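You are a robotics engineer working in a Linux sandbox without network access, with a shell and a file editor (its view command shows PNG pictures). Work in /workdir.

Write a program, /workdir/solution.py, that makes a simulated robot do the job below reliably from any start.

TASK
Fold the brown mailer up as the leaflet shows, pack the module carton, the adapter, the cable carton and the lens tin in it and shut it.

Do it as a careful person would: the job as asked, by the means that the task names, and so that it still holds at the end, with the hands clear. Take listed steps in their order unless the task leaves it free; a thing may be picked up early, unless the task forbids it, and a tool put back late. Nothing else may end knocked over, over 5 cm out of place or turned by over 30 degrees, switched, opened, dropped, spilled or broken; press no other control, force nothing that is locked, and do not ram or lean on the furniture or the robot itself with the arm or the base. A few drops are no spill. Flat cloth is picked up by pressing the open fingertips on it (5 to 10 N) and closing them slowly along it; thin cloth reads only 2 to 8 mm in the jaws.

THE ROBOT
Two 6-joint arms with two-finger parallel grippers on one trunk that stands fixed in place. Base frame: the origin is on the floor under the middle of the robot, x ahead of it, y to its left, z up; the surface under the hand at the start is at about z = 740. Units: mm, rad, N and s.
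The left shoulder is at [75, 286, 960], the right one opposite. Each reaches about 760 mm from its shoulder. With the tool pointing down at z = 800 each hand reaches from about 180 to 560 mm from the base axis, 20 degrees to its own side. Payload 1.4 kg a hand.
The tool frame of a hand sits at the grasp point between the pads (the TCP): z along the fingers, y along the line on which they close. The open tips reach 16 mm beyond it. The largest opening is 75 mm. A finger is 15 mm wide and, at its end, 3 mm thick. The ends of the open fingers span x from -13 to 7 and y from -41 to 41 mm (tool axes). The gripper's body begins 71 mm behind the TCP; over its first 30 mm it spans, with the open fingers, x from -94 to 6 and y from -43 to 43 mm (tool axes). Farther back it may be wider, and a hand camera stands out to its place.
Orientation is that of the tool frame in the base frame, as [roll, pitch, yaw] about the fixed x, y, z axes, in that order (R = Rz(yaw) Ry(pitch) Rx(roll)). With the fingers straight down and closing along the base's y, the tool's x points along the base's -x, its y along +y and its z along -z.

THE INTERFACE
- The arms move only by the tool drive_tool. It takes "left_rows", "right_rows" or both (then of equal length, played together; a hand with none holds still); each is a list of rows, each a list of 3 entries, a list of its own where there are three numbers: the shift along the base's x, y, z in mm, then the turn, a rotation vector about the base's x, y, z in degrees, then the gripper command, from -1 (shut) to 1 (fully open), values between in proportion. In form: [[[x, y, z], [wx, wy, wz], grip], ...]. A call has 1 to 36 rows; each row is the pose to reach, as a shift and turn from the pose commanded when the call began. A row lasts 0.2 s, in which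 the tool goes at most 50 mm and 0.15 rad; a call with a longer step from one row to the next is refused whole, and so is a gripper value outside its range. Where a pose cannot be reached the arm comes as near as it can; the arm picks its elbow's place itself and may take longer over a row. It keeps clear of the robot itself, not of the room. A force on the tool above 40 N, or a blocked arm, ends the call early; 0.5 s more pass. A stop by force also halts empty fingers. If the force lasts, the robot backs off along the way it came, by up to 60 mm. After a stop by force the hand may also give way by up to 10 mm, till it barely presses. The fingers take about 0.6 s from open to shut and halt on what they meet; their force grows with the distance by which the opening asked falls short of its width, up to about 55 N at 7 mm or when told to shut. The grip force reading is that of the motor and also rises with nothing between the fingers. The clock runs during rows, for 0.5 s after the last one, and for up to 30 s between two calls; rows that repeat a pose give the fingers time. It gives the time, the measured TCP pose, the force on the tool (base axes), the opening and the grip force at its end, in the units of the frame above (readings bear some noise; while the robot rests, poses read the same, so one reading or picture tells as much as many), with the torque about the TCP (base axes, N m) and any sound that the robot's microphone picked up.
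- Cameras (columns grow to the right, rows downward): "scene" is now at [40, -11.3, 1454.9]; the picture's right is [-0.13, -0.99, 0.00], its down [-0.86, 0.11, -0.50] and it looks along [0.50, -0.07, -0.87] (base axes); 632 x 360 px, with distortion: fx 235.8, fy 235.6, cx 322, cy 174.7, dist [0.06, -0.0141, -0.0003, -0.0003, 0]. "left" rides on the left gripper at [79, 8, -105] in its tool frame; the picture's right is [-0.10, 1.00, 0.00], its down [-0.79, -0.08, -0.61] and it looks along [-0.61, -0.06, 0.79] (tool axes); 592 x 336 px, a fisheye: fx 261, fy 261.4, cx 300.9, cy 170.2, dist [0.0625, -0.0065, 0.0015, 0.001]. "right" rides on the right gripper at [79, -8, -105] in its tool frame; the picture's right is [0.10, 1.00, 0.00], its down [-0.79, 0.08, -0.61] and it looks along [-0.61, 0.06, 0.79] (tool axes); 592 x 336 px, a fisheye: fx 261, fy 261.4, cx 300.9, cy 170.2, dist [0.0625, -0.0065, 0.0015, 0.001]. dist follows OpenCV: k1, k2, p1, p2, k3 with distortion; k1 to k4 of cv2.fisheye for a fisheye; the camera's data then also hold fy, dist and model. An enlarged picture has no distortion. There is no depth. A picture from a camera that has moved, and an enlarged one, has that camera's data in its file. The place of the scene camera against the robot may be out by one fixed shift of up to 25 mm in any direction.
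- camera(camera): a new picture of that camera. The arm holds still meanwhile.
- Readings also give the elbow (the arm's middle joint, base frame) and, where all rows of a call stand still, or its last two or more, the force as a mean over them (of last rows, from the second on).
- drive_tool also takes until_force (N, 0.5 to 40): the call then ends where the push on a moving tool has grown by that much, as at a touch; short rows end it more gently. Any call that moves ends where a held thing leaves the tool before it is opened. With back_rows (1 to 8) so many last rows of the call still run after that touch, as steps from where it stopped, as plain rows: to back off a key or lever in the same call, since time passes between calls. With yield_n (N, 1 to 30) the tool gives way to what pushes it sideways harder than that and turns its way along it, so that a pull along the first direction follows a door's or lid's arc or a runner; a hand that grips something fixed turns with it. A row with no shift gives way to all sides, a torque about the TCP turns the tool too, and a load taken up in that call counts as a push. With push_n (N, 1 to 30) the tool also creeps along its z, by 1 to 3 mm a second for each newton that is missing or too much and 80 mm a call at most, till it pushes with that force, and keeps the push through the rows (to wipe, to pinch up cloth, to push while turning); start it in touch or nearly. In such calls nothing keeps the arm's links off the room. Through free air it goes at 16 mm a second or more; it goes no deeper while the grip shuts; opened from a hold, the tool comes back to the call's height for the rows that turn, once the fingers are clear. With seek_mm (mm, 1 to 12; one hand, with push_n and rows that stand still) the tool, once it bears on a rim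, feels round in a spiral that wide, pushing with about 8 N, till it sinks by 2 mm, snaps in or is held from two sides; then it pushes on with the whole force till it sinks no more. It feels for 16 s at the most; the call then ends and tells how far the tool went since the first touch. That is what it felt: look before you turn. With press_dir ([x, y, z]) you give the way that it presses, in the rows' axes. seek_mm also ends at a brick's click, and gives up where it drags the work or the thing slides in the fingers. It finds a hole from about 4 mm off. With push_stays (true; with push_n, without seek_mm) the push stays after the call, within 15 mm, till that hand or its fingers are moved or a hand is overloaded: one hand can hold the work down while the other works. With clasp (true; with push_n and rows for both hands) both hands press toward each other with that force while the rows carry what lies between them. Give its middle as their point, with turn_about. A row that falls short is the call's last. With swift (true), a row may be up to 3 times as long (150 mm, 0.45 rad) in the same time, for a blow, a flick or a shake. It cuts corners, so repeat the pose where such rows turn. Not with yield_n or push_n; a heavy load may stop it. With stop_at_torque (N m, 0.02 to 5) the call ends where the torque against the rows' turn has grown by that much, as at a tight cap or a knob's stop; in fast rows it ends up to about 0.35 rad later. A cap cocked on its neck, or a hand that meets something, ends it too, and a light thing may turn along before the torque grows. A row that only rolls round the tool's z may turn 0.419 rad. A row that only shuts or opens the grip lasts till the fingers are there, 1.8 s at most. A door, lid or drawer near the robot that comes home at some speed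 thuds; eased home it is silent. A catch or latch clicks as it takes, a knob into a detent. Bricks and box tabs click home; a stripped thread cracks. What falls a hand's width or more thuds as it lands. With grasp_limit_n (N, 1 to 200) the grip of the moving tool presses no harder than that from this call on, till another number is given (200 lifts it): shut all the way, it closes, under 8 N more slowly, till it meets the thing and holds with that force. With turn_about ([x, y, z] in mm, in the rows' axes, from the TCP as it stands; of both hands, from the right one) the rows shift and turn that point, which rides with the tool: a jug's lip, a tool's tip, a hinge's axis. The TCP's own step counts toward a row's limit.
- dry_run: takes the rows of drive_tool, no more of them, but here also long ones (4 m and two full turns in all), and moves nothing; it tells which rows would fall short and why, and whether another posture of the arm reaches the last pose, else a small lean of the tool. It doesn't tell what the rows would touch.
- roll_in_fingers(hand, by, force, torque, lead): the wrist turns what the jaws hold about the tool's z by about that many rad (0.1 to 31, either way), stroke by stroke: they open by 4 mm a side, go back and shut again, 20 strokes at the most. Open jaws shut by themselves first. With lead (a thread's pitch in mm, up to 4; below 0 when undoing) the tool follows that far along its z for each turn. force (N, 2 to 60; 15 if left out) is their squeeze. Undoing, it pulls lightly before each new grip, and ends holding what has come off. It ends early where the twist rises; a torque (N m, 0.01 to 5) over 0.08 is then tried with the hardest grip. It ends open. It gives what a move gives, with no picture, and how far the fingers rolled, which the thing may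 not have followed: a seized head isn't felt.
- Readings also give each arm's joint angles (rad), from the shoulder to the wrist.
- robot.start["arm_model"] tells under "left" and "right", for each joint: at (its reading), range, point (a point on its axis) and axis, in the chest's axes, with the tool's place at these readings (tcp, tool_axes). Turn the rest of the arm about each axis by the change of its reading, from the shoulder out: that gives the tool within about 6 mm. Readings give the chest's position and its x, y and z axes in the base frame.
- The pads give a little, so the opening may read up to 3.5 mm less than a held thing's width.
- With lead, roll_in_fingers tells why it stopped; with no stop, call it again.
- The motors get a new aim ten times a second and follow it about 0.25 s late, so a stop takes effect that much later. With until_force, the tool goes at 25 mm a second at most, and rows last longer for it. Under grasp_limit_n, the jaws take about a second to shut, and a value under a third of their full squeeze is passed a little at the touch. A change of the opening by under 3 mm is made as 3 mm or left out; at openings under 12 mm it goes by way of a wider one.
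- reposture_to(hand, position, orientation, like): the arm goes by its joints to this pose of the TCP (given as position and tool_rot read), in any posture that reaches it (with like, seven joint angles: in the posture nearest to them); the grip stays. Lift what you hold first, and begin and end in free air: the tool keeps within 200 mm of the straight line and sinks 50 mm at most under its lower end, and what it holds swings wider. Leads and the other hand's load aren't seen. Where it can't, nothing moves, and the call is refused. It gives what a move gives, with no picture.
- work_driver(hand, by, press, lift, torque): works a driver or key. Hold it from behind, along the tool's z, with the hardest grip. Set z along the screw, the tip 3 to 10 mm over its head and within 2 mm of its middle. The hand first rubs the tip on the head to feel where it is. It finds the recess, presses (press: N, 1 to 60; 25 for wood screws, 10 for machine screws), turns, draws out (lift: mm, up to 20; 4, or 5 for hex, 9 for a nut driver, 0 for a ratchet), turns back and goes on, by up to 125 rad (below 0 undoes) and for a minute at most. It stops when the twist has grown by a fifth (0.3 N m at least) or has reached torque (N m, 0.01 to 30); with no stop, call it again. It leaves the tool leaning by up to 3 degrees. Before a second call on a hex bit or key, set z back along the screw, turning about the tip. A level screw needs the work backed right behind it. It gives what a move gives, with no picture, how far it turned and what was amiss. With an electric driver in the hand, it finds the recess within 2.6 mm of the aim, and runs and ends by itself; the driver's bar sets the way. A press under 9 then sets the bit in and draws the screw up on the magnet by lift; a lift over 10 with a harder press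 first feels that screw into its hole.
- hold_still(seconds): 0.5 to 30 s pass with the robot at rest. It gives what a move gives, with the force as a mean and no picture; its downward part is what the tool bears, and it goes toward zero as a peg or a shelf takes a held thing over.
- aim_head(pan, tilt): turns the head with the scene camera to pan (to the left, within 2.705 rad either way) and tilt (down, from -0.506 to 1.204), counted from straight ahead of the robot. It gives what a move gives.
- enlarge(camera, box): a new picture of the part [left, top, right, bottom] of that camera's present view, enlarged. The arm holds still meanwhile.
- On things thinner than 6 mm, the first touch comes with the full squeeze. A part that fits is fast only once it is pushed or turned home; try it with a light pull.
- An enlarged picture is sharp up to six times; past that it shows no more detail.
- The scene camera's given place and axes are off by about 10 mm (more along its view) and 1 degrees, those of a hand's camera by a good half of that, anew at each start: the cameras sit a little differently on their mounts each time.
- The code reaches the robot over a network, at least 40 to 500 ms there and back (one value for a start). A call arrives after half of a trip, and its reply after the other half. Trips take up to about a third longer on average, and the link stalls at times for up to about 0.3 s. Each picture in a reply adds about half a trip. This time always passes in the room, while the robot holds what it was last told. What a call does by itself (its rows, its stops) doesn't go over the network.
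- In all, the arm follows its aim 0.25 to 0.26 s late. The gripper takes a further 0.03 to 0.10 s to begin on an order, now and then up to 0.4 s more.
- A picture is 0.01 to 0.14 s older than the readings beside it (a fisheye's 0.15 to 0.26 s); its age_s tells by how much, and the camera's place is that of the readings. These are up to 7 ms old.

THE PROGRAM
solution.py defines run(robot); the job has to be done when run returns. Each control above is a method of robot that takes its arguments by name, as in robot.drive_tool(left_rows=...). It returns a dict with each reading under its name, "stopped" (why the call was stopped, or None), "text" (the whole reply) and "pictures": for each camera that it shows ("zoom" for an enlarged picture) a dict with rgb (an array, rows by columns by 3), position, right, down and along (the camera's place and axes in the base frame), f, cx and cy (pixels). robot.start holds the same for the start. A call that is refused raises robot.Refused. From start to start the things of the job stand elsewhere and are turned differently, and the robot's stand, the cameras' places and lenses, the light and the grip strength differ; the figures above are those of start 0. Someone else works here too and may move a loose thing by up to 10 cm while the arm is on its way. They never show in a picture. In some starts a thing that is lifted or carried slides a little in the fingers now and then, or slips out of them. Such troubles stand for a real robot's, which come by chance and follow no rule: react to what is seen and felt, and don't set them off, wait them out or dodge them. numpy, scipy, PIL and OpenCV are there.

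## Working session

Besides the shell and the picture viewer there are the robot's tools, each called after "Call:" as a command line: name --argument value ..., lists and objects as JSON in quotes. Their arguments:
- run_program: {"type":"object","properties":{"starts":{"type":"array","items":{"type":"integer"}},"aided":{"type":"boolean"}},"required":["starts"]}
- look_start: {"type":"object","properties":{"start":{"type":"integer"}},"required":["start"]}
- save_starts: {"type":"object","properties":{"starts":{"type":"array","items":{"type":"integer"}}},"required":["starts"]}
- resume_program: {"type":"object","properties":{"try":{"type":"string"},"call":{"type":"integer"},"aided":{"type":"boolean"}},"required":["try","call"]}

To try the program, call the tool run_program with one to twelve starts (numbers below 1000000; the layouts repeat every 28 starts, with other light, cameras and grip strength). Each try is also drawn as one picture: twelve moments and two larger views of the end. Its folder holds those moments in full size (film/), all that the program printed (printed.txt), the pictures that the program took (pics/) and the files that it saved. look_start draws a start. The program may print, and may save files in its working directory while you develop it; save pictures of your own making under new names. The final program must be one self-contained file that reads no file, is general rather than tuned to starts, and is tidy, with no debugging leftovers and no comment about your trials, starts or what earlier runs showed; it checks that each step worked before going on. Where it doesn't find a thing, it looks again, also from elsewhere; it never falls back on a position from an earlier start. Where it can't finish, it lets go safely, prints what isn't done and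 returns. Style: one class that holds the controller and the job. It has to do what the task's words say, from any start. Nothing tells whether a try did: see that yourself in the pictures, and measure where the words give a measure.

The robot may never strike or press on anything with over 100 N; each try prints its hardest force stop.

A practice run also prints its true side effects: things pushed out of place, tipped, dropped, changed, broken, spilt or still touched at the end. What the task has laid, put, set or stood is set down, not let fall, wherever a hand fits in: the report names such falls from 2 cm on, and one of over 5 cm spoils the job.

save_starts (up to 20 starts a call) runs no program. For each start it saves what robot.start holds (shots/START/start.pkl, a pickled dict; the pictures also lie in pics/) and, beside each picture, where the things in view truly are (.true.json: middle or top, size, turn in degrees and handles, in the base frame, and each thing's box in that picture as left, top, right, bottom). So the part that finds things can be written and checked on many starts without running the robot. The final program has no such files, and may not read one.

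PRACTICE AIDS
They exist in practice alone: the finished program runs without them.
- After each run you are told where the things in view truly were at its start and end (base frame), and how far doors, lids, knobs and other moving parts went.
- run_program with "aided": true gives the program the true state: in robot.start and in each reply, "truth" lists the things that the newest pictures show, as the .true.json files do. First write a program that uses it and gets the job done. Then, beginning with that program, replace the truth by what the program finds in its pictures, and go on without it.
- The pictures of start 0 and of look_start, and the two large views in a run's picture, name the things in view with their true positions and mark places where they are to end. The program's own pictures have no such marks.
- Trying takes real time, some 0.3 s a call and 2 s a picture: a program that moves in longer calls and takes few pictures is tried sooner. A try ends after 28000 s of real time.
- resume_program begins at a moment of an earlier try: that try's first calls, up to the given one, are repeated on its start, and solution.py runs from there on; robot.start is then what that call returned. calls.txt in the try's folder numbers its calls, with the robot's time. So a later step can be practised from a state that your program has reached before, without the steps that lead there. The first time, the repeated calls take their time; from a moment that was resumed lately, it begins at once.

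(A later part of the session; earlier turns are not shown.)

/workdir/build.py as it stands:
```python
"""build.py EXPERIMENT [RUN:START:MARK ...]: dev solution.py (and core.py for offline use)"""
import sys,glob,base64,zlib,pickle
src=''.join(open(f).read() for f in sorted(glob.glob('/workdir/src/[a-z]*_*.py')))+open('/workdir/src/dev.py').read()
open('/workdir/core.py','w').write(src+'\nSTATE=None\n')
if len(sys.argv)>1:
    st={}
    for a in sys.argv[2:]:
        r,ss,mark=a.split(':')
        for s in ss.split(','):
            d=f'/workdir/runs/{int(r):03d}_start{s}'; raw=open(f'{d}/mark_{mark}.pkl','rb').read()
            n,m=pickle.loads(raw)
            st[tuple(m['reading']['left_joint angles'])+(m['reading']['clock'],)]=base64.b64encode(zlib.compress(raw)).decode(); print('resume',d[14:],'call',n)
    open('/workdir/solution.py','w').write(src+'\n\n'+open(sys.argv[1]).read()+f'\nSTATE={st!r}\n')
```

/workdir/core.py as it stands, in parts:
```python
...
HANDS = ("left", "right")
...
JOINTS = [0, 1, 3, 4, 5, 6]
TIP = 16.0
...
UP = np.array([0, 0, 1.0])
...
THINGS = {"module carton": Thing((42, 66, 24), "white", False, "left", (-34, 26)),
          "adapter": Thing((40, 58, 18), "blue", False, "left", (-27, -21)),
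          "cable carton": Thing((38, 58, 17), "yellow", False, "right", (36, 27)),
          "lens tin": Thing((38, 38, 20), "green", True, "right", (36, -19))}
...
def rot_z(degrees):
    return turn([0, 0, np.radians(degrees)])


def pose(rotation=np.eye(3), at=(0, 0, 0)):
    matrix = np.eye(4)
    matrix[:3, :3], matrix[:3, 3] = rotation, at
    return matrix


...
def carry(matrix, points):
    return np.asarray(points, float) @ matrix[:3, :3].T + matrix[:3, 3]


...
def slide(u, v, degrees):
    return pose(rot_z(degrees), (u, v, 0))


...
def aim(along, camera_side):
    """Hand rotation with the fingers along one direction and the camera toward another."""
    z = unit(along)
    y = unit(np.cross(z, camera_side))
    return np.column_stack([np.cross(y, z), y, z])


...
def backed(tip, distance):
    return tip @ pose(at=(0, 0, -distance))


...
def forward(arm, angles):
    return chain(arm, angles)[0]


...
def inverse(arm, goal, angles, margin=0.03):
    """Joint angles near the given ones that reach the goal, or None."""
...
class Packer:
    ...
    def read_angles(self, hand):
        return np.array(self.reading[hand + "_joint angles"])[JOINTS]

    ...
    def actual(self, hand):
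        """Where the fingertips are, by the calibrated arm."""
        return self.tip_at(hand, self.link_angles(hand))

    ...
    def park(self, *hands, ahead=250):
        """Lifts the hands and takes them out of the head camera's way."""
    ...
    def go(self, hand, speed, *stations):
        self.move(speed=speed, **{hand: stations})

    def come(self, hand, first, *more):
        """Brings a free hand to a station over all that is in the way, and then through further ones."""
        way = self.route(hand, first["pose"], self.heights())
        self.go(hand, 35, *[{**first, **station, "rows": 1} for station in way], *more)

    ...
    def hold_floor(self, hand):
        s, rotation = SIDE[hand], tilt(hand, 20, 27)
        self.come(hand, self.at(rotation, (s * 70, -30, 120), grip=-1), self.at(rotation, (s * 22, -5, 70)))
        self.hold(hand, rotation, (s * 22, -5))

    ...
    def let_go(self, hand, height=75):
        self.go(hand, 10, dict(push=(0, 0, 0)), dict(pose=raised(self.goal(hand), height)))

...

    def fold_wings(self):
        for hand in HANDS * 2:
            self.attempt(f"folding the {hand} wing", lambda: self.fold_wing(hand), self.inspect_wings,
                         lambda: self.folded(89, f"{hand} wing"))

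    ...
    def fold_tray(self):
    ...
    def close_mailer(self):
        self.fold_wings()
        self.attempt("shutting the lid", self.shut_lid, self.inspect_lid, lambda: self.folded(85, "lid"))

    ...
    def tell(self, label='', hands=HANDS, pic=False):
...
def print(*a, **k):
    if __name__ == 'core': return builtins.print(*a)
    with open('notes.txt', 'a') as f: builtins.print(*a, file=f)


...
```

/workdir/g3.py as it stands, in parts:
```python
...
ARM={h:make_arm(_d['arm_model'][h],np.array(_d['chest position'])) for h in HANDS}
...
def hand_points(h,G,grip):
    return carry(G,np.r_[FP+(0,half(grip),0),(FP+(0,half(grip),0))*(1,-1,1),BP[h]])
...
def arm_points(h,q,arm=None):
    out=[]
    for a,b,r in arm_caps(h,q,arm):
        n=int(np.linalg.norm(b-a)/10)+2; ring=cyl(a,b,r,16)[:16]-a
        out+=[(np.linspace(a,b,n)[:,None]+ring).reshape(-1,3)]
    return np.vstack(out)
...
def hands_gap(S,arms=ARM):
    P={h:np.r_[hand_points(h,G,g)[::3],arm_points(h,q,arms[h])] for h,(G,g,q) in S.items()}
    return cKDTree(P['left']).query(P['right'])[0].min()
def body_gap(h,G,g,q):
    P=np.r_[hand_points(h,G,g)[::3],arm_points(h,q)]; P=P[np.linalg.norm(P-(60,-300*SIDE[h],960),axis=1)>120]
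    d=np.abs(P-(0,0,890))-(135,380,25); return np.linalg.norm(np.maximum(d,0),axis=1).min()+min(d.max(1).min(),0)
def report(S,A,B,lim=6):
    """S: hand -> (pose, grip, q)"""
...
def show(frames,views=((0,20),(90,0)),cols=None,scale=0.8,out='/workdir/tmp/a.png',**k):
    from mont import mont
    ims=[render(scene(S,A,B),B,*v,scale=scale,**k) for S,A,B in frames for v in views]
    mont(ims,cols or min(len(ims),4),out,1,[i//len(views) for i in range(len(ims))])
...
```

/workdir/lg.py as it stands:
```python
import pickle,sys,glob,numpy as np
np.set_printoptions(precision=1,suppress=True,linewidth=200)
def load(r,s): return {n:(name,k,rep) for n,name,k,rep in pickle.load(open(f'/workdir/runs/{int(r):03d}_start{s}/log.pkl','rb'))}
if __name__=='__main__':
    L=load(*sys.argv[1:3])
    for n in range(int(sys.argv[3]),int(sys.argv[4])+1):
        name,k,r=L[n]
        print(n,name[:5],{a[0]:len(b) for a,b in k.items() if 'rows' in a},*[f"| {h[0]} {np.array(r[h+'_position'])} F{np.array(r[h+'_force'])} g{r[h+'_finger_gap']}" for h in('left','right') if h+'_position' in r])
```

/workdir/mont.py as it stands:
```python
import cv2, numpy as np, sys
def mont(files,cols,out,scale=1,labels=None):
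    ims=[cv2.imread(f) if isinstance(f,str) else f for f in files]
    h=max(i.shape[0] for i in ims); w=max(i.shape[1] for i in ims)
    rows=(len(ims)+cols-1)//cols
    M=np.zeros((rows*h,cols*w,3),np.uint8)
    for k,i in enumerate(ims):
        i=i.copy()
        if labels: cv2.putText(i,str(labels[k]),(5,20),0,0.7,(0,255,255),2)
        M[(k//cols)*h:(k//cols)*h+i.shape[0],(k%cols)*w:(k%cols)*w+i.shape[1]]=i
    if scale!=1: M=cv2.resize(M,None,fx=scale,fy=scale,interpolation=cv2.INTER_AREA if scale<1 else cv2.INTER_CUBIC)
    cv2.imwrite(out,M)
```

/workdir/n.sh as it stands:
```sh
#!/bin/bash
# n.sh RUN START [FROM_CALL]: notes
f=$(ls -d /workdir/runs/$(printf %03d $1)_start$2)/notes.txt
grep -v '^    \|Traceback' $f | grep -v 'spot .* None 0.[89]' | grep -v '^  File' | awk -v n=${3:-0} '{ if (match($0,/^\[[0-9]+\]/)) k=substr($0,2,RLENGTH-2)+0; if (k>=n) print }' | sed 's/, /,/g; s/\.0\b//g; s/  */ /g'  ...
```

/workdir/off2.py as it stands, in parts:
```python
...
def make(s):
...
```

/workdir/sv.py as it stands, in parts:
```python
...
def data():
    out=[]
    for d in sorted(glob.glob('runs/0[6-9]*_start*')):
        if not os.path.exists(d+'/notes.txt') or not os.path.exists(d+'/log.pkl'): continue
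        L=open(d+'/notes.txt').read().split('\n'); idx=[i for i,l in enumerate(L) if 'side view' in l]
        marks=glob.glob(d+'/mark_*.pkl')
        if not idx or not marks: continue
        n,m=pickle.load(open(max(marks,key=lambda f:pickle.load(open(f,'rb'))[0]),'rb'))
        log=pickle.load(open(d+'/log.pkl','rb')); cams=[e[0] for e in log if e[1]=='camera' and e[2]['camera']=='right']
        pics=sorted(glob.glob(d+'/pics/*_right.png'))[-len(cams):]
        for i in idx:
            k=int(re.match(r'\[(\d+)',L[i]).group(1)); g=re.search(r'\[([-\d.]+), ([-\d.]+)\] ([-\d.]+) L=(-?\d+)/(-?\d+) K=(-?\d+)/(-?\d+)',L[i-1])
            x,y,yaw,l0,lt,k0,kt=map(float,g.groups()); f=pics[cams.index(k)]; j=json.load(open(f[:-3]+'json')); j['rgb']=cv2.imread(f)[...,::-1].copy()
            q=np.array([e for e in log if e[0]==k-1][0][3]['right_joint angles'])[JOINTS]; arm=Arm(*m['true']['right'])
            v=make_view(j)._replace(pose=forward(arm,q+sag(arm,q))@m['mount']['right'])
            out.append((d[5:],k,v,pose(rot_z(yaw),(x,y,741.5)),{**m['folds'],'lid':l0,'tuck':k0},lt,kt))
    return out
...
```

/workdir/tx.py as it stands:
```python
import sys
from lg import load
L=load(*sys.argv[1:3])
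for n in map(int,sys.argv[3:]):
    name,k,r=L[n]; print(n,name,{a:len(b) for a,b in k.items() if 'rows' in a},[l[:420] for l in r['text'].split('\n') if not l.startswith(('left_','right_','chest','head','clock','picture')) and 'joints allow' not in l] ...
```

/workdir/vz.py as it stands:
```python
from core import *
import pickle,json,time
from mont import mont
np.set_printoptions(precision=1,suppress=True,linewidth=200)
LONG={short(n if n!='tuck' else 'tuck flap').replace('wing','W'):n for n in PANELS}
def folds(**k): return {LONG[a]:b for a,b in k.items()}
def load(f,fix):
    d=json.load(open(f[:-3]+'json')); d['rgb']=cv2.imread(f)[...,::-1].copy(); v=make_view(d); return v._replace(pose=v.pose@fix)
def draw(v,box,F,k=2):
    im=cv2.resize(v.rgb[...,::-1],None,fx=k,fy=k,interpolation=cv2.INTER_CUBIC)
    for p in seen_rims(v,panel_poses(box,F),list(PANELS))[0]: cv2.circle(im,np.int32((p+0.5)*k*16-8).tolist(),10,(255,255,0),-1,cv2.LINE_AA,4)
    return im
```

```bash
cd /workdir; cat g3.py; cat t.py; python3 lg.py 72 2 426 435;  python3 tx.py 72 12 474 475 476 | cut -c1-300
```

```text
"""offline geometry: hands, arms, card; clearances and pictures"""
from core import *
from scipy.spatial import ConvexHull, cKDTree
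import pickle
np.set_printoptions(precision=2,suppress=True,linewidth=200)
_d=pickle.load(open('/workdir/shots/4/start.pkl','rb'))
ARM={h:make_arm(_d['arm_model'][h],np.array(_d['chest position'])) for h in HANDS}
SEC=[(16,-6,6,3),(4,-16,6,4.5),(-5,-24,6,6),(-16,-34,6,9),(-25,-44,6,12),(-36,-56,6,16),(-46,-75,6,20),(-52,-94,6,21),(-66,-94,6,22)]
def boxv(x,y,z): return np.array([(a,b,c) for a in x for b in y for c in z],float)
def cyl(a,b,r,n=12):
    a,b=np.array(a,float),np.array(b,float); z=unit(b-a); x=unit(np.cross(z,[0.3,0.5,0.81])); y=np.cross(z,x); t=np.arange(n)*2*np.pi/n
    ring=r*(np.outer(np.cos(t),x)+np.outer(np.sin(t),y)); return np.r_[a+ring,b+ring]
def surf(V,step):
    out=[V]
    for s in ConvexHull(V).simplices:
        T=V[s]; e=[np.linalg.norm(T[(i+1)%3]-T[(i+2)%3]) for i in range(3)]; k=int(np.argmin(e)); a,b,c=T[k],T[(k+1)%3],T[(k+2)%3]
        for t in np.linspace(0,1,int(max(e)/step)+2)[1:]:
            p,q=a+(b-a)*t,a+(c-a)*t; out.append(np.linspace(p,q,int(np.linalg.norm(p-q)/step)+2))
    P=np.vstack(out); return P[np.unique(np.round(P/(0.6*step)),axis=0,return_index=True)[1]] if step>2 else P[np.unique(np.round(P/0.9),axis=0,return_index=True)[1]]
FING=[np.r_[boxv(a[1:3],(0,a[3]),(a[0]-16,)),boxv(b[1:3],(0,b[3]),(b[0]-16,))] for a,b in zip(SEC,SEC[1:])]
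FP=np.vstack([surf(V,1.5 if i<1 else 2.5 if i<4 else 4) for i,V in enumerate(FING)])
def body(h):
    s=-SIDE[h]
    return [boxv((-94,6),(-43,43),(-82,-111)),cyl((-44,0,-111),(-44,0,-175),30),boxv((75,97),(8*s-12,8*s+12),(-122,-146)),cyl((0,0,-135),(80,8*s,-138),6,6)]
BP={h:np.vstack([surf(V,5) for V in body(h)]) for h in HANDS}
def half(grip): return (grip+1)/2*38
def hand_pieces(h,G,grip):
    P=[(V+(0,half(grip),0))*(1,s,1) for V in FING for s in(1,-1)]+body(h)
    return [carry(G,V) for V in P]
def hand_points(h,G,grip):
    return carry(G,np.r_[FP+(0,half(grip),0),(FP+(0,half(grip),0))*(1,-1,1),BP[h]])
def arm_caps(h,q,arm=None):
    tip,P,A=chain(arm or ARM[h],q)
    c=carry(tip,(-44,0,-183))
    return [(P[1],P[2],38),(P[2],P[3],30),(P[3]-A[3]*15,P[3]+A[3]*15,32),(P[3],P[4],28),(P[4]+A[4]*-5,c+(c-P[4])*0.3,30)]
def arm_points(h,q,arm=None):
    out=[]
    for a,b,r in arm_caps(h,q,arm):
        n=int(np.linalg.norm(b-a)/10)+2; ring=cyl(a,b,r,16)[:16]-a
        out+=[(np.linspace(a,b,n)[:,None]+ring).reshape(-1,3)]
    return np.vstack(out)
# ---- card
def mir(P,s): return np.array(P,float)*(s,1)
def sym(P): P=np.array(P,float); return np.r_[P,P[::-1]*(-1,1)]
PAN={'floor':(None,None,None,sym([(96.7,-55),(96.7,55)])),
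 'F':('floor',(0,-56.5),(-1,0),sym([(95,-57),(95,-113.8)])),
 'B':('floor',(0,56.5),(1,0),sym([(95,57),(95,114)])),
 'L':('B',(0,114.7),(1,0),sym([(87.3,115),(87.3,224)])),
 'K':('L',(0,224.2),(1,0),sym([(82.3,225),(82.3,254),(76,270),(61,276.2)]))}
for n,s in(('l',-1),('r',1)):
    ear=[(95.5,59.3),(142.8,59.3),(146.3,63),(146.3,96.4),(121.6,110.4),(95.5,112.3)]
    PAN[n+'fe']=('F',(95*s,0),(0,-s),mir(ear,s)*(1,-1)); PAN[n+'be']=('B',(95*s,0),(0,-s),mir(ear,s))
    PAN[n+'O']=('floor',(98.2*s,0),(0,-s),mir([(98.5,-58),(156.2,-58),(156.2,58),(98.5,58)],s))
    PAN[n+'T']=(n+'O',(156.2*s,0),(0,-s),mir([(156.2,-53.7),(163.1,-53.7),(163.1,53.7),(156.2,53.7)],s))
    PAN[n+'I']=(n+'T',(163.1*s,0),(0,-s),mir([(163.1,-53.6),(218,-50.8),(218,50.8),(163.1,53.6)],s))
    PAN[n+'W']=('L',(87.3*s,0),(0,-s),mir([(87.5,117.3),(102.8,122.2),(120.2,138.6),(135.6,163.4),(135.6,200.6),(87.5,217.8)],s))
def panel_poses(A):
    out={}
    for n,(par,pt,ax,poly) in PAN.items():
        if par is None:
            R=rot_x(-A.get('tilt',0)); p=np.array([0,56.5,0]); out[n]=pose(R,p-R@p); continue
        R=turn(np.radians(A.get(n,0))*np.r_[ax,0.]); p=np.r_[pt,0.]; out[n]=out[par]@pose(R,p-R@p)
    return out
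EQ={n:ConvexHull(v[3]).equations for n,v in PAN.items()}
def card_gaps(P,A,B=np.eye(4)):
    """signed distance of points to each panel"""
    out={}
    for n,M in panel_poses(A).items():
        Q=carry(invert(B@M),P); a=(Q[:,:2]@EQ[n][:,:2].T+EQ[n][:,2]).max(1); b=np.abs(Q[:,2])-1.5
        out[n]=np.where((a>0)&(b>0),np.hypot(a,b),np.maximum(a,b))
    return out
def card_pieces(A,B): return [carry(B@M,np.r_[np.c_[PAN[n][3],PAN[n][3][:,0]*0+1.5],np.c_[PAN[n][3],PAN[n][3][:,0]*0-1.5]]) for n,M in panel_poses(A).items()]
def ik(h,G,margin=0.08,arm=None):
    s=SIDE[h]
    for q0 in ([0.4*s,0.9,1.3,0.9,1.57,0.],[0.6*s,0.8,2.2,-0.5,1.57,0.]):
        q=inverse(arm or ARM[h],G,np.array(q0),margin)
        if q is not None: return q
def hands_gap(S,arms=ARM):
    P={h:np.r_[hand_points(h,G,g)[::3],arm_points(h,q,arms[h])] for h,(G,g,q) in S.items()}
    return cKDTree(P['left']).query(P['right'])[0].min()
def body_gap(h,G,g,q):
    P=np.r_[hand_points(h,G,g)[::3],arm_points(h,q)]; P=P[np.linalg.norm(P-(60,-300*SIDE[h],960),axis=1)>120]
    d=np.abs(P-(0,0,890))-(135,380,25); return np.linalg.norm(np.maximum(d,0),axis=1).min()+min(d.max(1).min(),0)
def report(S,A,B,lim=6):
    """S: hand -> (pose, grip, q)"""
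    s=''
    for h,(G,g,q) in S.items():
        P=hand_points(h,G,g)
        if q is not None: P=np.r_[P,arm_points(h,q)]
        s+=f' {h[0]}:'+('' if q is not None else 'NOIK ')
        for n,d in card_gaps(P,A,B).items():
            if d.min()<lim: s+=f"{n}={d.min():.1f}(z{carry(invert(G),P[d.argmin()])[2]:.0f}) "
        if P[:,2].min()-B[2,3]+1.5<lim: s+=f'table={P[:,2].min()-B[2,3]+1.5:.1f} '
    if len(S)==2 and all(v[2] is not None for v in S.values()): s+=f' hands {hands_gap(S):.0f}'
    return s
def render(pieces,B,az,el,scale=1.0,size=(420,340),centre=(0,10,60)):
    """orthographic, z-buffered; az 0 looks from the robot"""
    f=np.array([np.sin(np.radians(-az))*np.cos(np.radians(el)),np.cos(np.radians(az))*np.cos(np.radians(el)),-np.sin(np.radians(el))])
    r=np.array([np.cos(np.radians(az)),np.sin(np.radians(az)),0]); R=np.array([r,np.cross(f,r),f])
    im=np.full((size[1],size[0],3),235,np.uint8); Z=np.full(im.shape[:2],1e9,np.float32)
    for V,col in pieces:
        Q=(carry(invert(B),V)-centre)@R.T*scale+(size[0]/2,size[1]/2,0); H=ConvexHull(Q,qhull_options='QJ')
        for s,e in zip(H.simplices,H.equations):
            if e[2]>-0.02: continue
            T=Q[s]; x0,y0=np.maximum(np.floor(T[:,:2].min(0)),0).astype(int); x1,y1=np.minimum(np.ceil(T[:,:2].max(0))+1,size).astype(int)
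            if x1<=x0 or y1<=y0: continue
            m=np.zeros((y1-y0,x1-x0),np.uint8); cv2.fillConvexPoly(m,np.int32((T[:,:2]-(x0,y0))*16),1,8,4)
            X,Y=np.meshgrid(np.arange(x0,x1),np.arange(y0,y1)); z=np.clip(-(e[0]*X+e[1]*Y+e[3])/e[2],T[:,2].min(),T[:,2].max())
            k=(m>0)&(z<Z[y0:y1,x0:x1]); Z[y0:y1,x0:x1][k]=z[k]; im[y0:y1,x0:x1][k]=np.clip(np.array(col)*(0.62+0.38*(e[:3]@unit([0.4,-0.6,-0.7]))),0,255)
    E=np.zeros(Z.shape,bool); E[1:]|=np.abs(np.diff(Z,axis=0))>6; E[:,1:]|=np.abs(np.diff(Z,axis=1))>6; im[E]//=3
    return im
def scene(S,A,B):
    P=[(V,(110,170,230)) for V in card_pieces(A,B)]
    for h,(G,g,q) in S.items():
        col=(230,140,110) if h=='left' else (120,200,120)
        P+=[(V,col) for V in hand_pieces(h,G,g)]
        if q is not None: P+=[(cyl(a,b,r,10),(215,215,215)) for a,b,r in arm_caps(h,q)[1:]]
    return P
def show(frames,views=((0,20),(90,0)),cols=None,scale=0.8,out='/workdir/tmp/a.png',**k):
    from mont import mont
    ims=[render(scene(S,A,B),B,*v,scale=scale,**k) for S,A,B in frames for v in views]
    mont(ims,cols or min(len(ims),4),out,1,[i//len(views) for i in range(len(ims))])
def BOX(x=440,y=0,yaw=-90): return pose(rot_z(yaw),(x,y,741.5))
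def hs(B,h,R,at,g=-1,off=(0,0,0)):
    G=B@pose(R,np.array(at,float)-R@np.array(off,float)); return (G,g,ik(h,G))
if __name__=='__main__':
    B=BOX(469,-13,-95); fr=[]
    for A,l,r in [({},(aim((0.2,0,-1),(-1,0,0)),(10,10,1.5),1),(aim((0,0.12,-1),(1,0,0)),(30,-126,25),-1)),
                  (dict(F=90,B=90,lfe=90,rfe=90,lbe=90,rbe=90,lO=90,lT=90,lI=90,rO=45,L=20,K=60,lW=80),(aim((0.3,0,-1),(0,-1,0)),(-30,0,1.5),-1),(aim((-0.4,0,-1),(0,-1,0)),(190,0,80),-1))]:
        S={'left':hs(B,'left',*l),'right':hs(B,'right',*r)}; print(report(S,A,B)); fr.append((S,A,B))
    show(fr)
from off2 import *
import g3
for x0,y0,yaw in [(350,0,-90),(365,20,-86),(365,-20,-94),(435,20,-86),(435,-20,-94),(435,-20,-86),(435,20,-94),(445,0,-90)]:
    p=make(21); p.box=pose(rot_z(yaw),(x0,y0,741.5)); p.clutter=p.clutter*0; p.park(); p.mark=p.wait=lambda *a:None; p.inspect=lambda l:None
    p.things={n:b._replace(place=p.box@slide(*THINGS[n].berth,90)) for n,b in p.things.items()}; keep=p.things; p.things={}
    p.pinch=lambda h,*s:p.go(h,8,*s); p.withdraw=lambda:1/0; p.strayed=lambda:False; p.inspect_lid=lambda:None; lw=p.lock_wall; p.lock_wall=lambda h:(lw(h),setattr(p,'clicks',p.clicks+1))
    old=p.send; log=[]
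    def send(steps,sq):
        old(steps,sq); cmd={h:(p.sent[h],p.grip[h],inverse(p.arms[h],p.sent[h],p.wanted[h],0)) for h in HANDS}
        f=[x.name+':'+str(x.lineno) for x in __import__('traceback').extract_stack() if 'core' in x.filename and x.name not in('go','move','attempt','<lambda>','fold_tray','close_mailer','guarded','<module>')][-1]
        if any(v[2] is None for v in cmd.values()): log.append(f'{f} NOIK'); return
        gap=g3.hands_gap(cmd); bg=min(g3.body_gap(h,*v) for h,v in cmd.items()); el=min(p.wanted[h][2] for h in HANDS)
        if gap<28 or bg<15 or el<0.35: log.append(f'{f} gap {gap:.0f} body {bg:.0f} elbow {el:.2f}')
    p.send=send
    try: p.fold_tray(); p.things=keep; p.close_mailer(); r='ok'
    except Exception as e: r=repr(e)
    print(x0,y0,yaw,r,round(p.rows*0.2),log)
426 drive {'l': 17} | l [340.9  10.8 884.7] F[-1.2  3.8  0.7] g0.0 | r [ 269.6 -402.4  978.7] F[ 0.   0.4 -0.5] g0.0
427 drive {'l': 5} | l [367.8  13.6 790.7] F[ 0.2 -1.4  2. ] g0.0 | r [ 269.6 -402.4  978.7] F[ 0.5 -0.4 -0.4] g0.0
428 drive {'l': 7} | l [363.6  11.8 783.9] F[-3.8  0.4 18.3] g0.0 | r [ 269.7 -402.5  978.8] F[ 1.  -0.3 -0.8] g0.0
429 drive {'r': 13} | l [363.5  11.8 783.8] F[-1.2  0.  19.9] g0.0 | r [ 497.2 -169.   870.5] F[-5.1  0.2  2.1] g0.0
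430 drive {'r': 5} | l [363.5  11.8 783.8] F[-2.  -0.3 19.3] g0.0 | r [ 496.4 -119.4  871.8] F[ 2.3 -0.4 -0.2] g0.0
431 drive {'r': 34} | l [363.4  11.3 783.7] F[-0.8  2.6 20.3] g0.0 | r [459.4 -56.  875.6] F[-6.4 -7.2  2.4] g0.0
432 hold_ {} | l [363.7  11.4 783.8] F[ 0.   1.4 20.8] g0.0 | r [459.5 -55.9 875.7] F[-6.5 -7.4  1.6] g0.0
433 drive {'r': 11} | l [363.5  11.4 783.8] F[-0.2  0.7 19.4] g0.0 | r [ 382.4 -112.7  877.2] F[-0.2  0.7 -3.1] g0.0
434 drive {'r': 3} | l [363.6  11.4 783.9] F[-1.2  1.1 19.3] g0.0 | r [ 396.9 -193.   867.3] F[-4.8  1.   0.5] g0.0
435 drive {'l': 8} | l [369.7  13.6 832. ] F[ 0.6 -0.6 -1.6] g0.0 | r [ 397.1 -193.3  867.5] F[-3.1  0.1  0.1] g0.0
474 drive_tool {'right_rows': 3} []
475 drive_tool {'right_rows': 3} []
476 drive_tool {'right_rows': 5} []
```

```bash
cd /workdir; cat > t.py <<'E'
from off2 import *
import g3,traceback
from multiprocessing import Pool
def case(a):
    x0,y0,yaw=a
    p=make(21); p.box=p.home=pose(rot_z(yaw),(x0,y0,741.5)); p.clutter=p.clutter*0; p.park(); p.mark=p.wait=lambda *a:None; p.inspect=lambda l:None
    p.things={n:b._replace(place=p.box@slide(*THINGS[n].berth,90)) for n,b in p.things.items()}; keep=p.things; p.things={}
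    p.pinch=lambda h,*s:p.go(h,8,*s); p.withdraw=lambda:1/0; p.strayed=lambda:False; p.inspect_lid=lambda:None; lw=p.lock_wall; p.lock_wall=lambda h:(lw(h),setattr(p,'clicks',p.clicks+1))
    old=p.send; log={}; now={h:(p.sent[h],p.grip[h],p.wanted[h]) for h in HANDS}
    def send(steps,sq):
        old(steps,sq)
        st=[x for x in traceback.extract_stack() if 'core' in x.filename and x.name not in('go','move','attempt','<lambda>','fold_tray','close_mailer','guarded','<module>','come','fold_wings')]
        f='.'.join(x.name for x in st[:2])+':'+next(iter(steps[0]))[0]
        for k,step in enumerate(steps):
            for h,(G,g) in step.items():
                q=inverse(p.arms[h],G,now[h][2],0); now[h]=(G,g,now[h][2] if q is None else q)
            if k%3 and k<len(steps)-1: continue
            v=np.array([g3.hands_gap(now),min(g3.body_gap(h,*v) for h,v in now.items()),min(g3.arm_points('right',now['right'][2])[:,1].min(),g3.hand_points('right',*now['right'][:2])[:,1].min())+480])
            log[f]=np.minimum(log.get(f,v),v)
    p.send=send
    try: p.fold_tray(); p.things=keep; p.close_mailer(); r='ok'
    except Exception as e: r=repr(e)
    return f'{a} {r} '+'; '.join(f+' '+' '.join(f'{n}{x:.0f}' for n,x,lim in zip('GBW',v,(25,15,25)) if x<lim) for f,v in log.items() if (v<(25,15,25)).any())
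if __name__=='__main__':
    for r in Pool(4).map(case,[(355,0,-90),(365,20,-85),(365,-20,-95),(400,0,-90),(435,20,-85),(435,-20,-95),(435,-20,-85),(435,20,-95)]): print(r)
E
nproc; time python3 t.py
```

```text
2
(355, 0, -90) ok raise_front_wall.crease_front_wall:l W16
(365, 20, -85) ok raise_front_wall.crease_front_wall:l W16
(365, -20, -95) ok raise_front_wall.crease_front_wall:l W16
(400, 0, -90) ok raise_front_wall.crease_front_wall:l W16
(435, 20, -85) ok raise_front_wall.crease_front_wall:l W16
(435, -20, -95) ok raise_front_wall.crease_front_wall:l W16; raise_back_wall:r W25
(435, -20, -85) ok raise_front_wall.crease_front_wall:l W16
(435, 20, -95) ok raise_front_wall.crease_front_wall:l W16
real	2m12.520s
user	4m18.464s
sys	0m0.815s
```

```bash
cd /workdir; cat w.py | head -30; python3 - <<'E'
from g3 import *
import pickle
fr=[]
for run,s,c in [(72,2,431),(72,10,455),(72,9,438)]:
    d=f'runs/{run:03d}_start{s}'; log={e[0]:e for e in pickle.load(open(d+'/log.pkl','rb'))}; n,m=pickle.load(open(d+'/mark_folding_the_left_wing.pkl','rb'))
    r=log[c][3]; S={}
    for h in HANDS:
        q=np.array(r[h+'_joint angles'])[JOINTS]; S[h]=(forward(ARM[h],q),-1,q)
    A=dict(F=90,B=90,lfe=90,rfe=90,lbe=90,rbe=90,lO=90,lT=90,lI=90,rO=90,rT=90,rI=90,lW=94,rW=170)
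    print(report(S,A,m['box']), [l for l in r['text'].split('\n') if 'leant' in l]); fr.append((S,A,m['box']))
show(fr[:2],views=((0,20),(90,0),(0,89)),cols=3,scale=0.7,size=(520,420),centre=(0,-80,150))
E
```

```text
"""w.py RUN START MARK A B: hands in the box frame, call by call"""
from vz import *
from lg import load as LL
import sys
r,s,mark,a,b=sys.argv[1:6]
n,d=pickle.load(open(f'runs/{int(r):03d}_start{s}/mark_{mark}.pkl','rb'))
p=Packer.__new__(Packer); p.__dict__.update(d); p.true={h:Arm(*x) for h,x in p.true.items()}; L=LL(r,s); shown={}
for c in range(int(a),int(b)+1):
    name,k,rep=L[c]
    if 'left_position' not in rep: continue
    p.reading=rep; t={short(x['name']):x['now'] for x in rep.get('truth',[]) if 'now' in x}
    ch={x:round(v) for x,v in t.items() if abs(v-shown.get(x,v if c==int(a) else 999))>2.5 and (len(sys.argv)<7 or x in sys.argv[6].split(','))}; shown.update(ch); shown.update({x:v for x,v in t.items() if x not in shown})
    m=[x for x in rep.get('truth',[]) if x['name']=='brown mailer']
    print(c,*[f"{h[0]}{len(k[h+'_rows'])} {np.round(p.where(h)).astype(int).tolist()} F{np.round(p.box[:3,:3].T@rep[h+'_force']).astype(int).tolist()} g{rep[h+'_finger_gap']:.0f}".replace(', ',',') for h in HANDS if h+'_rows' in k],' '.join(f'{x}={v}' for x,v in ch.items()),f"y{m[0]['yaw']:.0f} t{m[0]['tilt']}" if m else '','STOP'*bool(rep.get('stopped')))
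 l: r:L=-1.5(z-25) K=-1.5(z-44) rW=-1.5(z-27)  hands 22 ['the left forearm leant on something, up to 8 N']
 l:F=-0.1(z-43)  r:L=-1.5(z-23) K=6.0(z-38) rW=-1.5(z-26)  hands 33 ['the left forearm leant on something, up to 7 N']
 l:F=0.1(z-46) lW=-1.1(z-99)  r:L=-1.5(z-5) rW=-1.5(z-6)  hands 36 ['the left forearm leant on something, up to 5 N']
```

View /workdir/tmp/a.png

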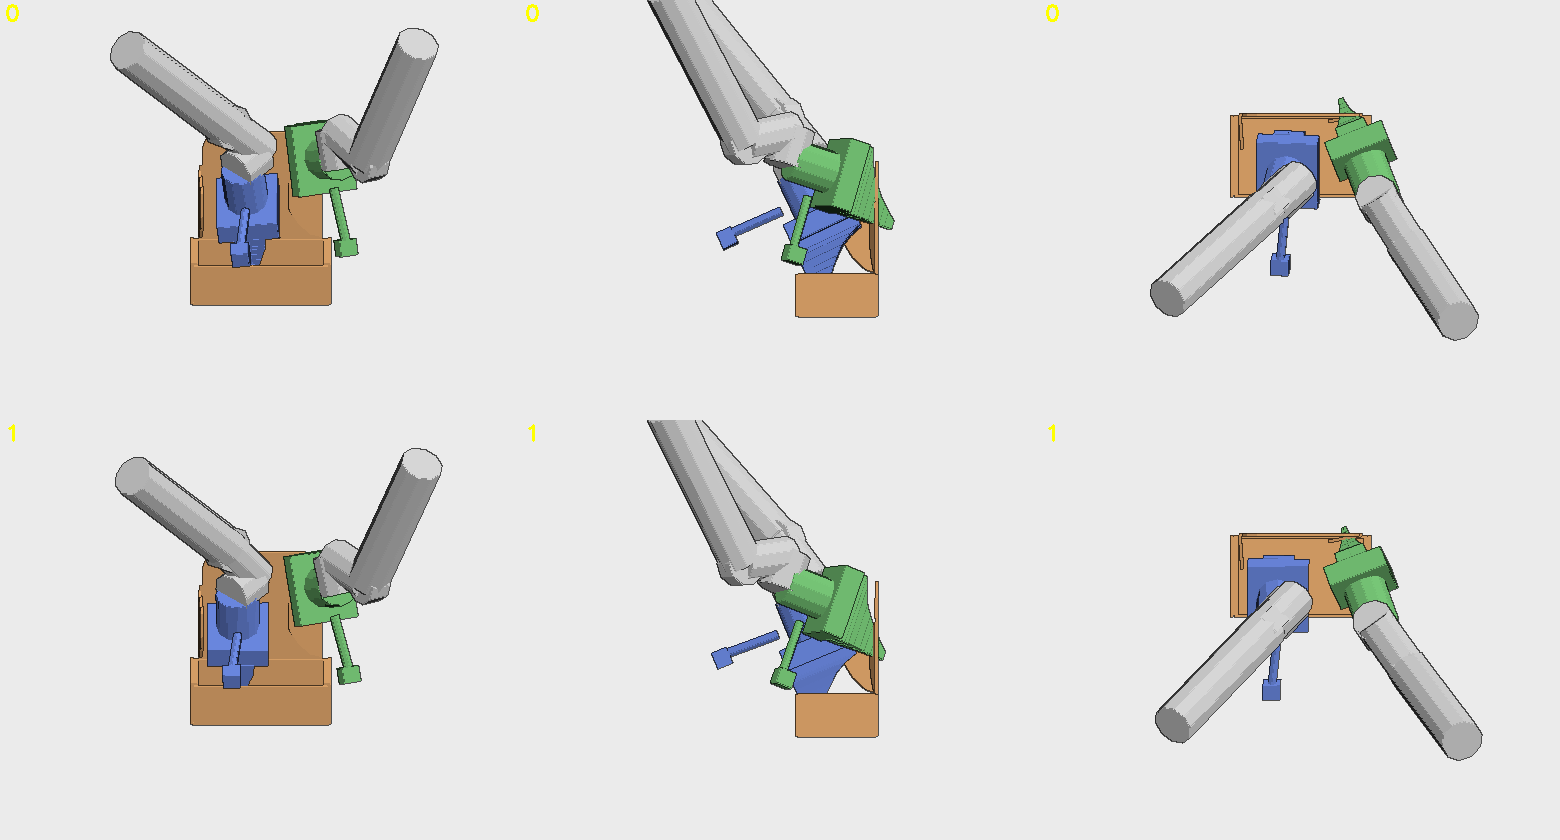

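```bash
cd /workdir; W=160 ./n.sh 72 3 0 | head -50; python3 -c "
from mont import mont
import glob
f=sorted(glob.glob('runs/072_start3/film/*.png')); z=sorted(glob.glob('runs/072_start3/pics/*_zoom.png'));s=sorted(glob.glob('runs/072_start3/pics/*_scene.png'))
mont([f[0],f[-1]],2,'tmp/m.png')"; ls runs/072_start3
```

```text
[31] blank change [-0.01,-0,0] -0
[31] calibration 14 0.87 [-2.72,2.4,3.01] [0.55,0.99,2.16] [531.24,52.3] 123.81
[31] calibration 16 0.93 [-2.79,2.43,3.03] [0.47,1.01,2.16] [529.86,53.3] 123.91
[40] spot cable carton right 0.92 [537.33,-232.67] 38.67
[43] holds 36.8 38 21.2
[44] holds 36.8 38 20.8
[44] move cable carton to [445,-400] -14.9
[47] holds 36.8 38 21
[52] spot lens tin right 0.86 [376.33,-199.33] -12
[55] holds 36.8 38 20.8
[56] holds 36.8 38 21.2
[56] move lens tin to [535,-415] 31.12
[61] holds 36.8 38 20.9
[73] inspect 835 [528.42,52.33] 123.91 
[77] push 151+24j 180: box[537,-12,742] 146 t0 | r at[-9,172,-1] err[-3,4,-1] F[2,-3,2]
[79] meant [562.94,-46.63] 151.97
[82] inspect 824 moved [532.11,-10.04] 145.97 
pushing the flat mailer: there is no room to fold the mailer
[121] inspect 889 [532.05,-10.19] 145.97 
pushing the flat mailer: there is no room to fold the mailer
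[160] inspect 889 [532.13,-10.13] 145.97 
pushing the flat mailer: there is no room to fold the mailer
[199] inspect 889 [532.07,-10.29] 145.97 
pushing the flat mailer: there is no room to fold the mailer
[239] inspect 890 [531.93,-10.07] 145.97 
pushing the flat mailer: there is no room to fold the mailer
[279] inspect 889 [531.69,-10.43] 145.97 
pushing the flat mailer: there is no room to fold the mailer
[321] inspect 890 [532.09,-10.3] 145.97 
pushing the flat mailer: there is no room to fold the mailer
[360] inspect 890 [531.96,-10.09] 145.97 
pushing the flat mailer: there is no room to fold the mailer
[399] inspect 889 [532.01,-10.01] 145.97 
pushing the flat mailer: there is no room to fold the mailer
[438] inspect 889 [531.95,-10.16] 145.97 
pushing the flat mailer: there is no room to fold the mailer
[477] inspect 889 [532,-10.08] 145.97 
pushing the flat mailer: there is no room to fold the mailer
[516] inspect 889 [531.94,-10.24] 145.97 
pushing the flat mailer: there is no room to fold the mailer
[555] inspect 890 [531.96,-10.21] 145.97 
pushing the flat mailer: there is no room to fold the mailer
[594] inspect 889 [531.97,-10.18] 145.97 
pushing the flat mailer: there is no room to fold the mailer
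[633] inspect 890 [532.03,-10.1] 145.97 
pushing the flat mailer: there is no room to fold the mailer
[672] inspect 889 [531.96,-10.26] 145.97 
pushing the flat mailer: there is no room to fold the mailer
[711] inspect 889 [532.05,-10.19] 145.97 
pushing the flat mailer: there is no room to fold the mailer
calls.txt
film
film.png
log.pkl
notes.txt
pics
printed.txt
solution.py
```

View /workdir/tmp/m.png

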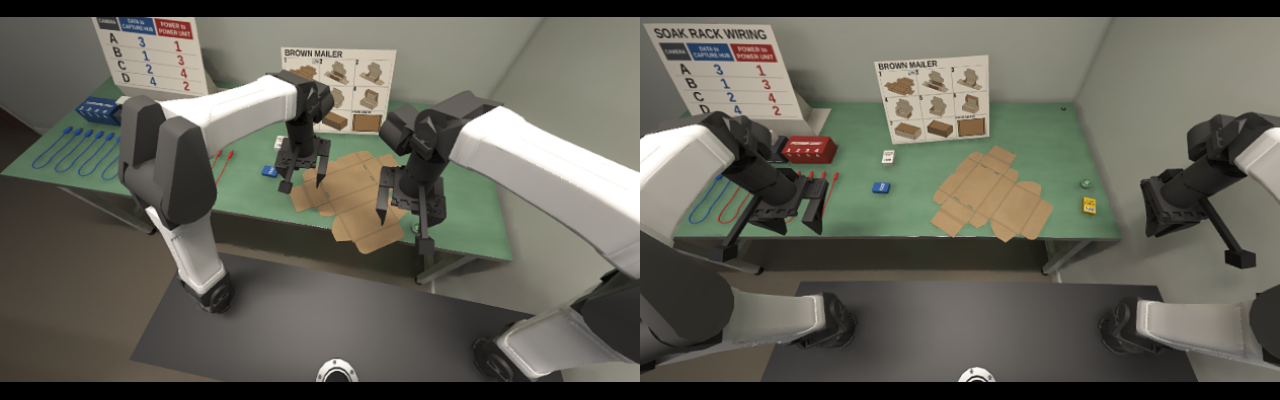

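```bash
cd /workdir; python3 - <<'E'
import pickle,glob,re,collections
seen=collections.Counter()
for f in sorted(glob.glob('runs/0[3-7]*/log.pkl')):
    try: log=pickle.load(open(f,'rb'))
    except Exception as e: continue
    k=0
    for n,name,a,r in log:
        for l in r['text'].split('\n'):
            if 'out of reach' in l:
                key=re.sub(r'[-\d.]+','N',l)[:110]; seen[key]+=1
                if seen[key]<2 or ('072' in f and k<3): print(f[5:-8],n,{x:len(v) for x,v in a.items() if 'rows' in x},r['stopped'],'|',l[:330]); k+=1
E
python3 w.py 72 8 rolling_the_left_wall 272 282
```

```text
066_start5 97 {'right_rows': 5} None | right hand out of reach, approached as far as the arm can: row 4 (row 4: the arm can't take that pose from this posture; short by 11.0 mm and 0.0 rad)
072_start12 470 {'right_rows': 34} None | right hand out of reach, approached as far as the arm can: row 30 (row 30: the arm would meet the other arm; short by 10.0 mm and 0.087 rad)
072_start12 493 {'left_rows': 7} None | left hand out of reach, approached as far as the arm can: row 5 (row 5: the arm would meet the robot's body; short by 9.0 mm and 0.035 rad)
072_start12 496 {'left_rows': 5} None | left hand out of reach, approached as far as the arm can: row 1 (row 1: the arm would meet the robot's body; short by 15.0 mm and 0.0 rad)
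072_start8 277 {'left_rows': 3, 'right_rows': 3} None | left hand out of reach, approached as far as the arm can: row 3 (row 3: the arm would meet the robot's body; short by 8.0 mm and 0.017 rad)
072_start8 280 {'left_rows': 5} None | left hand out of reach, approached as far as the arm can: row 1 (row 1: the arm would meet the robot's body; short by 15.0 mm and 0.0 rad)
072_start8 283 {'left_rows': 5} None | left hand out of reach, approached as far as the arm can: row 1 (row 1: the arm would meet the robot's body; short by 15.0 mm and 0.0 rad)
272 r4 [78,-25,48] F[1,-1,2] g49  y-89 t0 
273 r6 [78,-23,35] F[1,0,4] g38 rT=100 rI=26 y-89 t0 
274 r4 [78,-23,17] F[1,-1,3] g38 rI=45 y-89 t0 
275 r4 [79,-25,3] F[1,0,2] g36 rI=54 y-89 t0 
276 r4 [87,-25,4] F[-1,-1,1] g27 rI=82 rT=84 y-89 t0 STOP
277 l3 [-24,-12,0] F[0,0,15] g0 r3 [87,-25,4] F[2,-2,3] g27  y-89 t0 
278 l3 [-22,-13,0] F[-1,-1,16] g0  y-89 t0 
279 l3 [-17,-12,3] F[0,-2,17] g13  y-89 t0 
280 l5 [-17,-12,3] F[0,-1,16] g13  y-89 t0 
281 l3 [-17,-12,2] F[-1,-1,16] g13  y-89 t0 
282 l3 [-11,-11,5] F[1,-2,18] g26  y-89 t0 
```

```bash
cd /workdir; cat x.py; cp x.py xfull.py; cat > x.py <<'E'
def experiment(p):
    import re
    p.hold_floor('left'); p.tell('held',['left'])
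    tool=backed(p.sent['left'],TIP); print('cmd',np.round(tool[:3,3]),'cam',np.round(carry(tool,(86,8,-118))),'tip',np.round(p.actual('left')[:3,3]),'elbow',p.reading['left_elbow'])
    for d in [(-1,0,0),(0,1,0),(0,-1,0),(0,0,-1),(0,0,1)]:
        r=p.robot._r.dry_run(left_rows=[[(np.array(d)*5.*k).tolist(),[0,0,0],-1] for k in range(1,25)])
        print(d,r['text'][:200].replace('\n',' / '))
    p.let_go('left'); p.park()
    for z in (760,800,840,880,920):
        p.come('left',dict(pose=pose(aim(-UP,(-1,0,0)),(400,60,z+60))))
        r=p.robot._r.dry_run(left_rows=[[[-5.*k-50,0,-60],[0,0,0],-1] for k in range(1,36)])
        print(z,r['text'][:200].replace('\n',' / '))
E
python3 build.py x.py 72:8:rolling_the_left_wall
```

```text
def experiment(p):
    p.do_job(); p.wait(10); p.snap(); p.tell('end', [])
resume 072_start8 call 245
```

Call:
resume_program --try "072_start8" --call 245 --aided true

```text
start 8: the program ran to its end; ended at 571 s after 20 calls; force stops 0; side effects: none; picture: runs/073_start8/film.png
truly, at the start (base frame, mm): brown mailer middle [427.0, -63.0, 741.0], turned -66.0 degrees; module carton middle [479.0, 312.0, 752.0], turned -51.0 degrees; brown mailer inside top [431.0, -62.0, 743.0], turned -66.0 degrees; adapter middle [631.0, 172.0, 749.0], turned -152.0 degrees; cable carton middle [369.0, -303.0, 748.0], turned -142.0 degrees; lens tin middle [554.0, -407.0, 750.0], turned 12.0 degrees; brown mailer left inner wall middle [348.0, 111.0, 741.0], turned to 0.0 degrees (shut 90.0, open 0.0); brown mailer left wall top middle [362.0, 82.0, 741.0], turned to 0.0 degrees (shut 90.0, open 0.0); brown mailer right front ear middle [400.0, -207.0, 741.0], turned to -0.0 degrees (shut 90.0, open 0.0);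 brown mailer left outer wall middle [375.0, 53.0, 741.0], turned to -0.0 degrees (shut 90.0, open 0.0); brown mailer left front ear middle [301.0, 11.0, 741.0], turned to -0.0 degrees (shut 90.0, open 0.0); brown mailer front wall middle [350.0, -98.0, 741.0], turned to 0.0 degrees (shut 90.0, open 0.0); brown mailer left back ear middle [455.0, 81.0, 741.0], turned to 0.0 degrees (shut 90.0, open 0.0); brown mailer right outer wall middle [480.0, -180.0, 741.0], turned to -0.0 degrees (shut 90.0, open 0.0); brown mailer right wall top middle [493.0, -209.0, 741.0], turned to 0.0 degrees (shut 90.0, open 0.0); brown mailer right inner wall middle [506.0, -238.0, 741.0], turned to 0.0 degrees (shut 90.0, open 0.0)
truly, at the end (base frame, mm): brown mailer middle [370.0, -38.0, 741.0], turned -93.0 degrees; module carton middle [479.0, 312.0, 752.0], turned -51.0 degrees; brown mailer inside top [374.0, -39.0, 743.0], turned -93.0 degrees; adapter middle [563.0, 229.0, 749.0], turned 172.0 degrees; cable carton middle [369.0, -303.0, 748.0], turned -142.0 degrees; lens tin middle [554.0, -407.0, 750.0], turned 12.0 degrees; brown mailer tuck flap middle [429.0, -41.0, 935.0], turned to 0.9 degrees (shut 90.0, open 0.0); brown mailer left lid wing middle [435.0, 67.0, 855.0], turned to -1.5 degrees (shut 90.0, open 0.0); brown mailer lid middle [429.0, -41.0, 854.0], turned to 1.0 degrees (shut 90.0, open 0.0); brown mailer left wall top middle [375.0, 57.0, 800.0], turned to 81.7 degrees (shut 90.0, open 0.0); brown mailer left inner wall middle [375.0, 53.0, 772.0], turned to 97.5 degrees (shut 90.0, open 0.0); brown mailer left back ear middle [407.0, 55.0, 770.0], turned to 89.5 degrees (shut 90.0, open 0.0); brown mailer left outer wall middle [375.0, 60.0, 771.0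], turned to 89.6 degrees (shut 90.0, open 0.0); brown mailer left front ear middle [342.0, 58.0, 770.0], turned to 89.5 degrees (shut 90.0, open 0.0); brown mailer back wall middle [427.0, -41.0, 771.0], turned to 88.3 degrees (shut 90.0, open 0.0); brown mailer right lid wing middle [423.0, -150.0, 855.0], turned to 0.3 degrees (shut 90.0, open 0.0)
truly, parts that move: brown mailer left inner wall turns from 90 (shut) to 0 (open) degrees: 0 at the start, -0.8 to 108.9 on the way, 97.5 at the end; brown mailer left wall top turns from 90 (shut) to 0 (open) degrees: 0 at the start, 0 to 111.1 on the way, 81.7 at the end; brown mailer right front ear turns from 90 (shut) to 0 (open) degrees: -0 at the start, -17.6 to 148 on the way, 84.6 at the end; brown mailer left outer wall turns from 90 (shut) to 0 (open) degrees: -0 at the start, -0 to 90.5 on the way, 89.6 at the end; brown mailer left front ear turns from 90 (shut) to 0 (open) degrees: -0 at the start, -17.6 to 147.8 on the way, 89.5 at the end; brown mailer front wall turns from 90 (shut) to 0 (open) degrees: 0 at the start, -0.1 to 142.6 on the way, 87.9 at the end; brown mailer left back ear turns from 90 (shut) to 0 (open) degrees: 0 at the start, -27.9 to 155.1 on the way, 89.5 at the end; brown mailer right outer wall turns from 90 (shut) to 0 (open) degrees: -0 at the start, -0 to 0.8 on the way, 0 at the end
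real time 15 cpu 2
```

```bash
cd /workdir; cat runs/073*/notes.txt
```

```text
[248] held: L=-0 | l at[-24,-11,0] err[-2,-6,-4] F[-2,-2,18]
cmd [299.  88. 716.] cam [181. 101. 801.] tip [361.  43. 741.] elbow [173.0, 208.1, 1192.0]
(-1, 0, 0) left hand would fall short: row 1, 2, 3, 4, 5, 6, 7, 8, 9, 10, 11, 12, 13, 14, 15, 16, 17, 18, 19, 20, 21, 22, 23, 24 (row 1: the arm would meet the robot's body; short by 3.0 mm and 0.0 rad; no clear
(0, 1, 0) every row is in reach
(0, -1, 0) every row is in reach
(0, 0, -1) every row is in reach
(0, 0, 1) every row is in reach
760 every row is in reach
800 every row is in reach
840 every row is in reach
880 every row is in reach
920 every row is in reach
```

```bash
cd /workdir; cat ed.py; sed -n 30,80p off2.py; cat vz.py | head -30
```

```text
def sub(f,a,b):
    f='/workdir/src/'+f+'.py'; s=open(f).read(); assert s.count(a)==1,(f,s.count(a),a); open(f,'w').write(s.replace(a,b))
    return im[::-1,::-1]
if __name__=='__main__':
    ims=[]
    for s in map(int,sys.argv[1:]):
        p=make(s); first=(p.box,dict(p.things)); t0=time.time(); staged={}
        try:
            p.place_blank(); staged=dict(p.things); p.folds=dict(TRAY)
        except Trouble as e: print('TROUBLE',e)
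        print('start',s,'edge',p.edge,'yaw',round(heading(first[0])),'pushes',len(p.path),'cpu',round(time.time()-t0),'sim',round(p.rows*0.2)); ims.append(picture(p,first,staged or p.things))
    #mont(ims,3,'tmp/a.png',0.9,sys.argv[1:])
from core import *
import pickle,json,time
from mont import mont
np.set_printoptions(precision=1,suppress=True,linewidth=200)
LONG={short(n if n!='tuck' else 'tuck flap').replace('wing','W'):n for n in PANELS}
def folds(**k): return {LONG[a]:b for a,b in k.items()}
def load(f,fix):
    d=json.load(open(f[:-3]+'json')); d['rgb']=cv2.imread(f)[...,::-1].copy(); v=make_view(d); return v._replace(pose=v.pose@fix)
def draw(v,box,F,k=2):
    im=cv2.resize(v.rgb[...,::-1],None,fx=k,fy=k,interpolation=cv2.INTER_CUBIC)
    for p in seen_rims(v,panel_poses(box,F),list(PANELS))[0]: cv2.circle(im,np.int32((p+0.5)*k*16-8).tolist(),10,(255,255,0),-1,cv2.LINE_AA,4)
    return im
```

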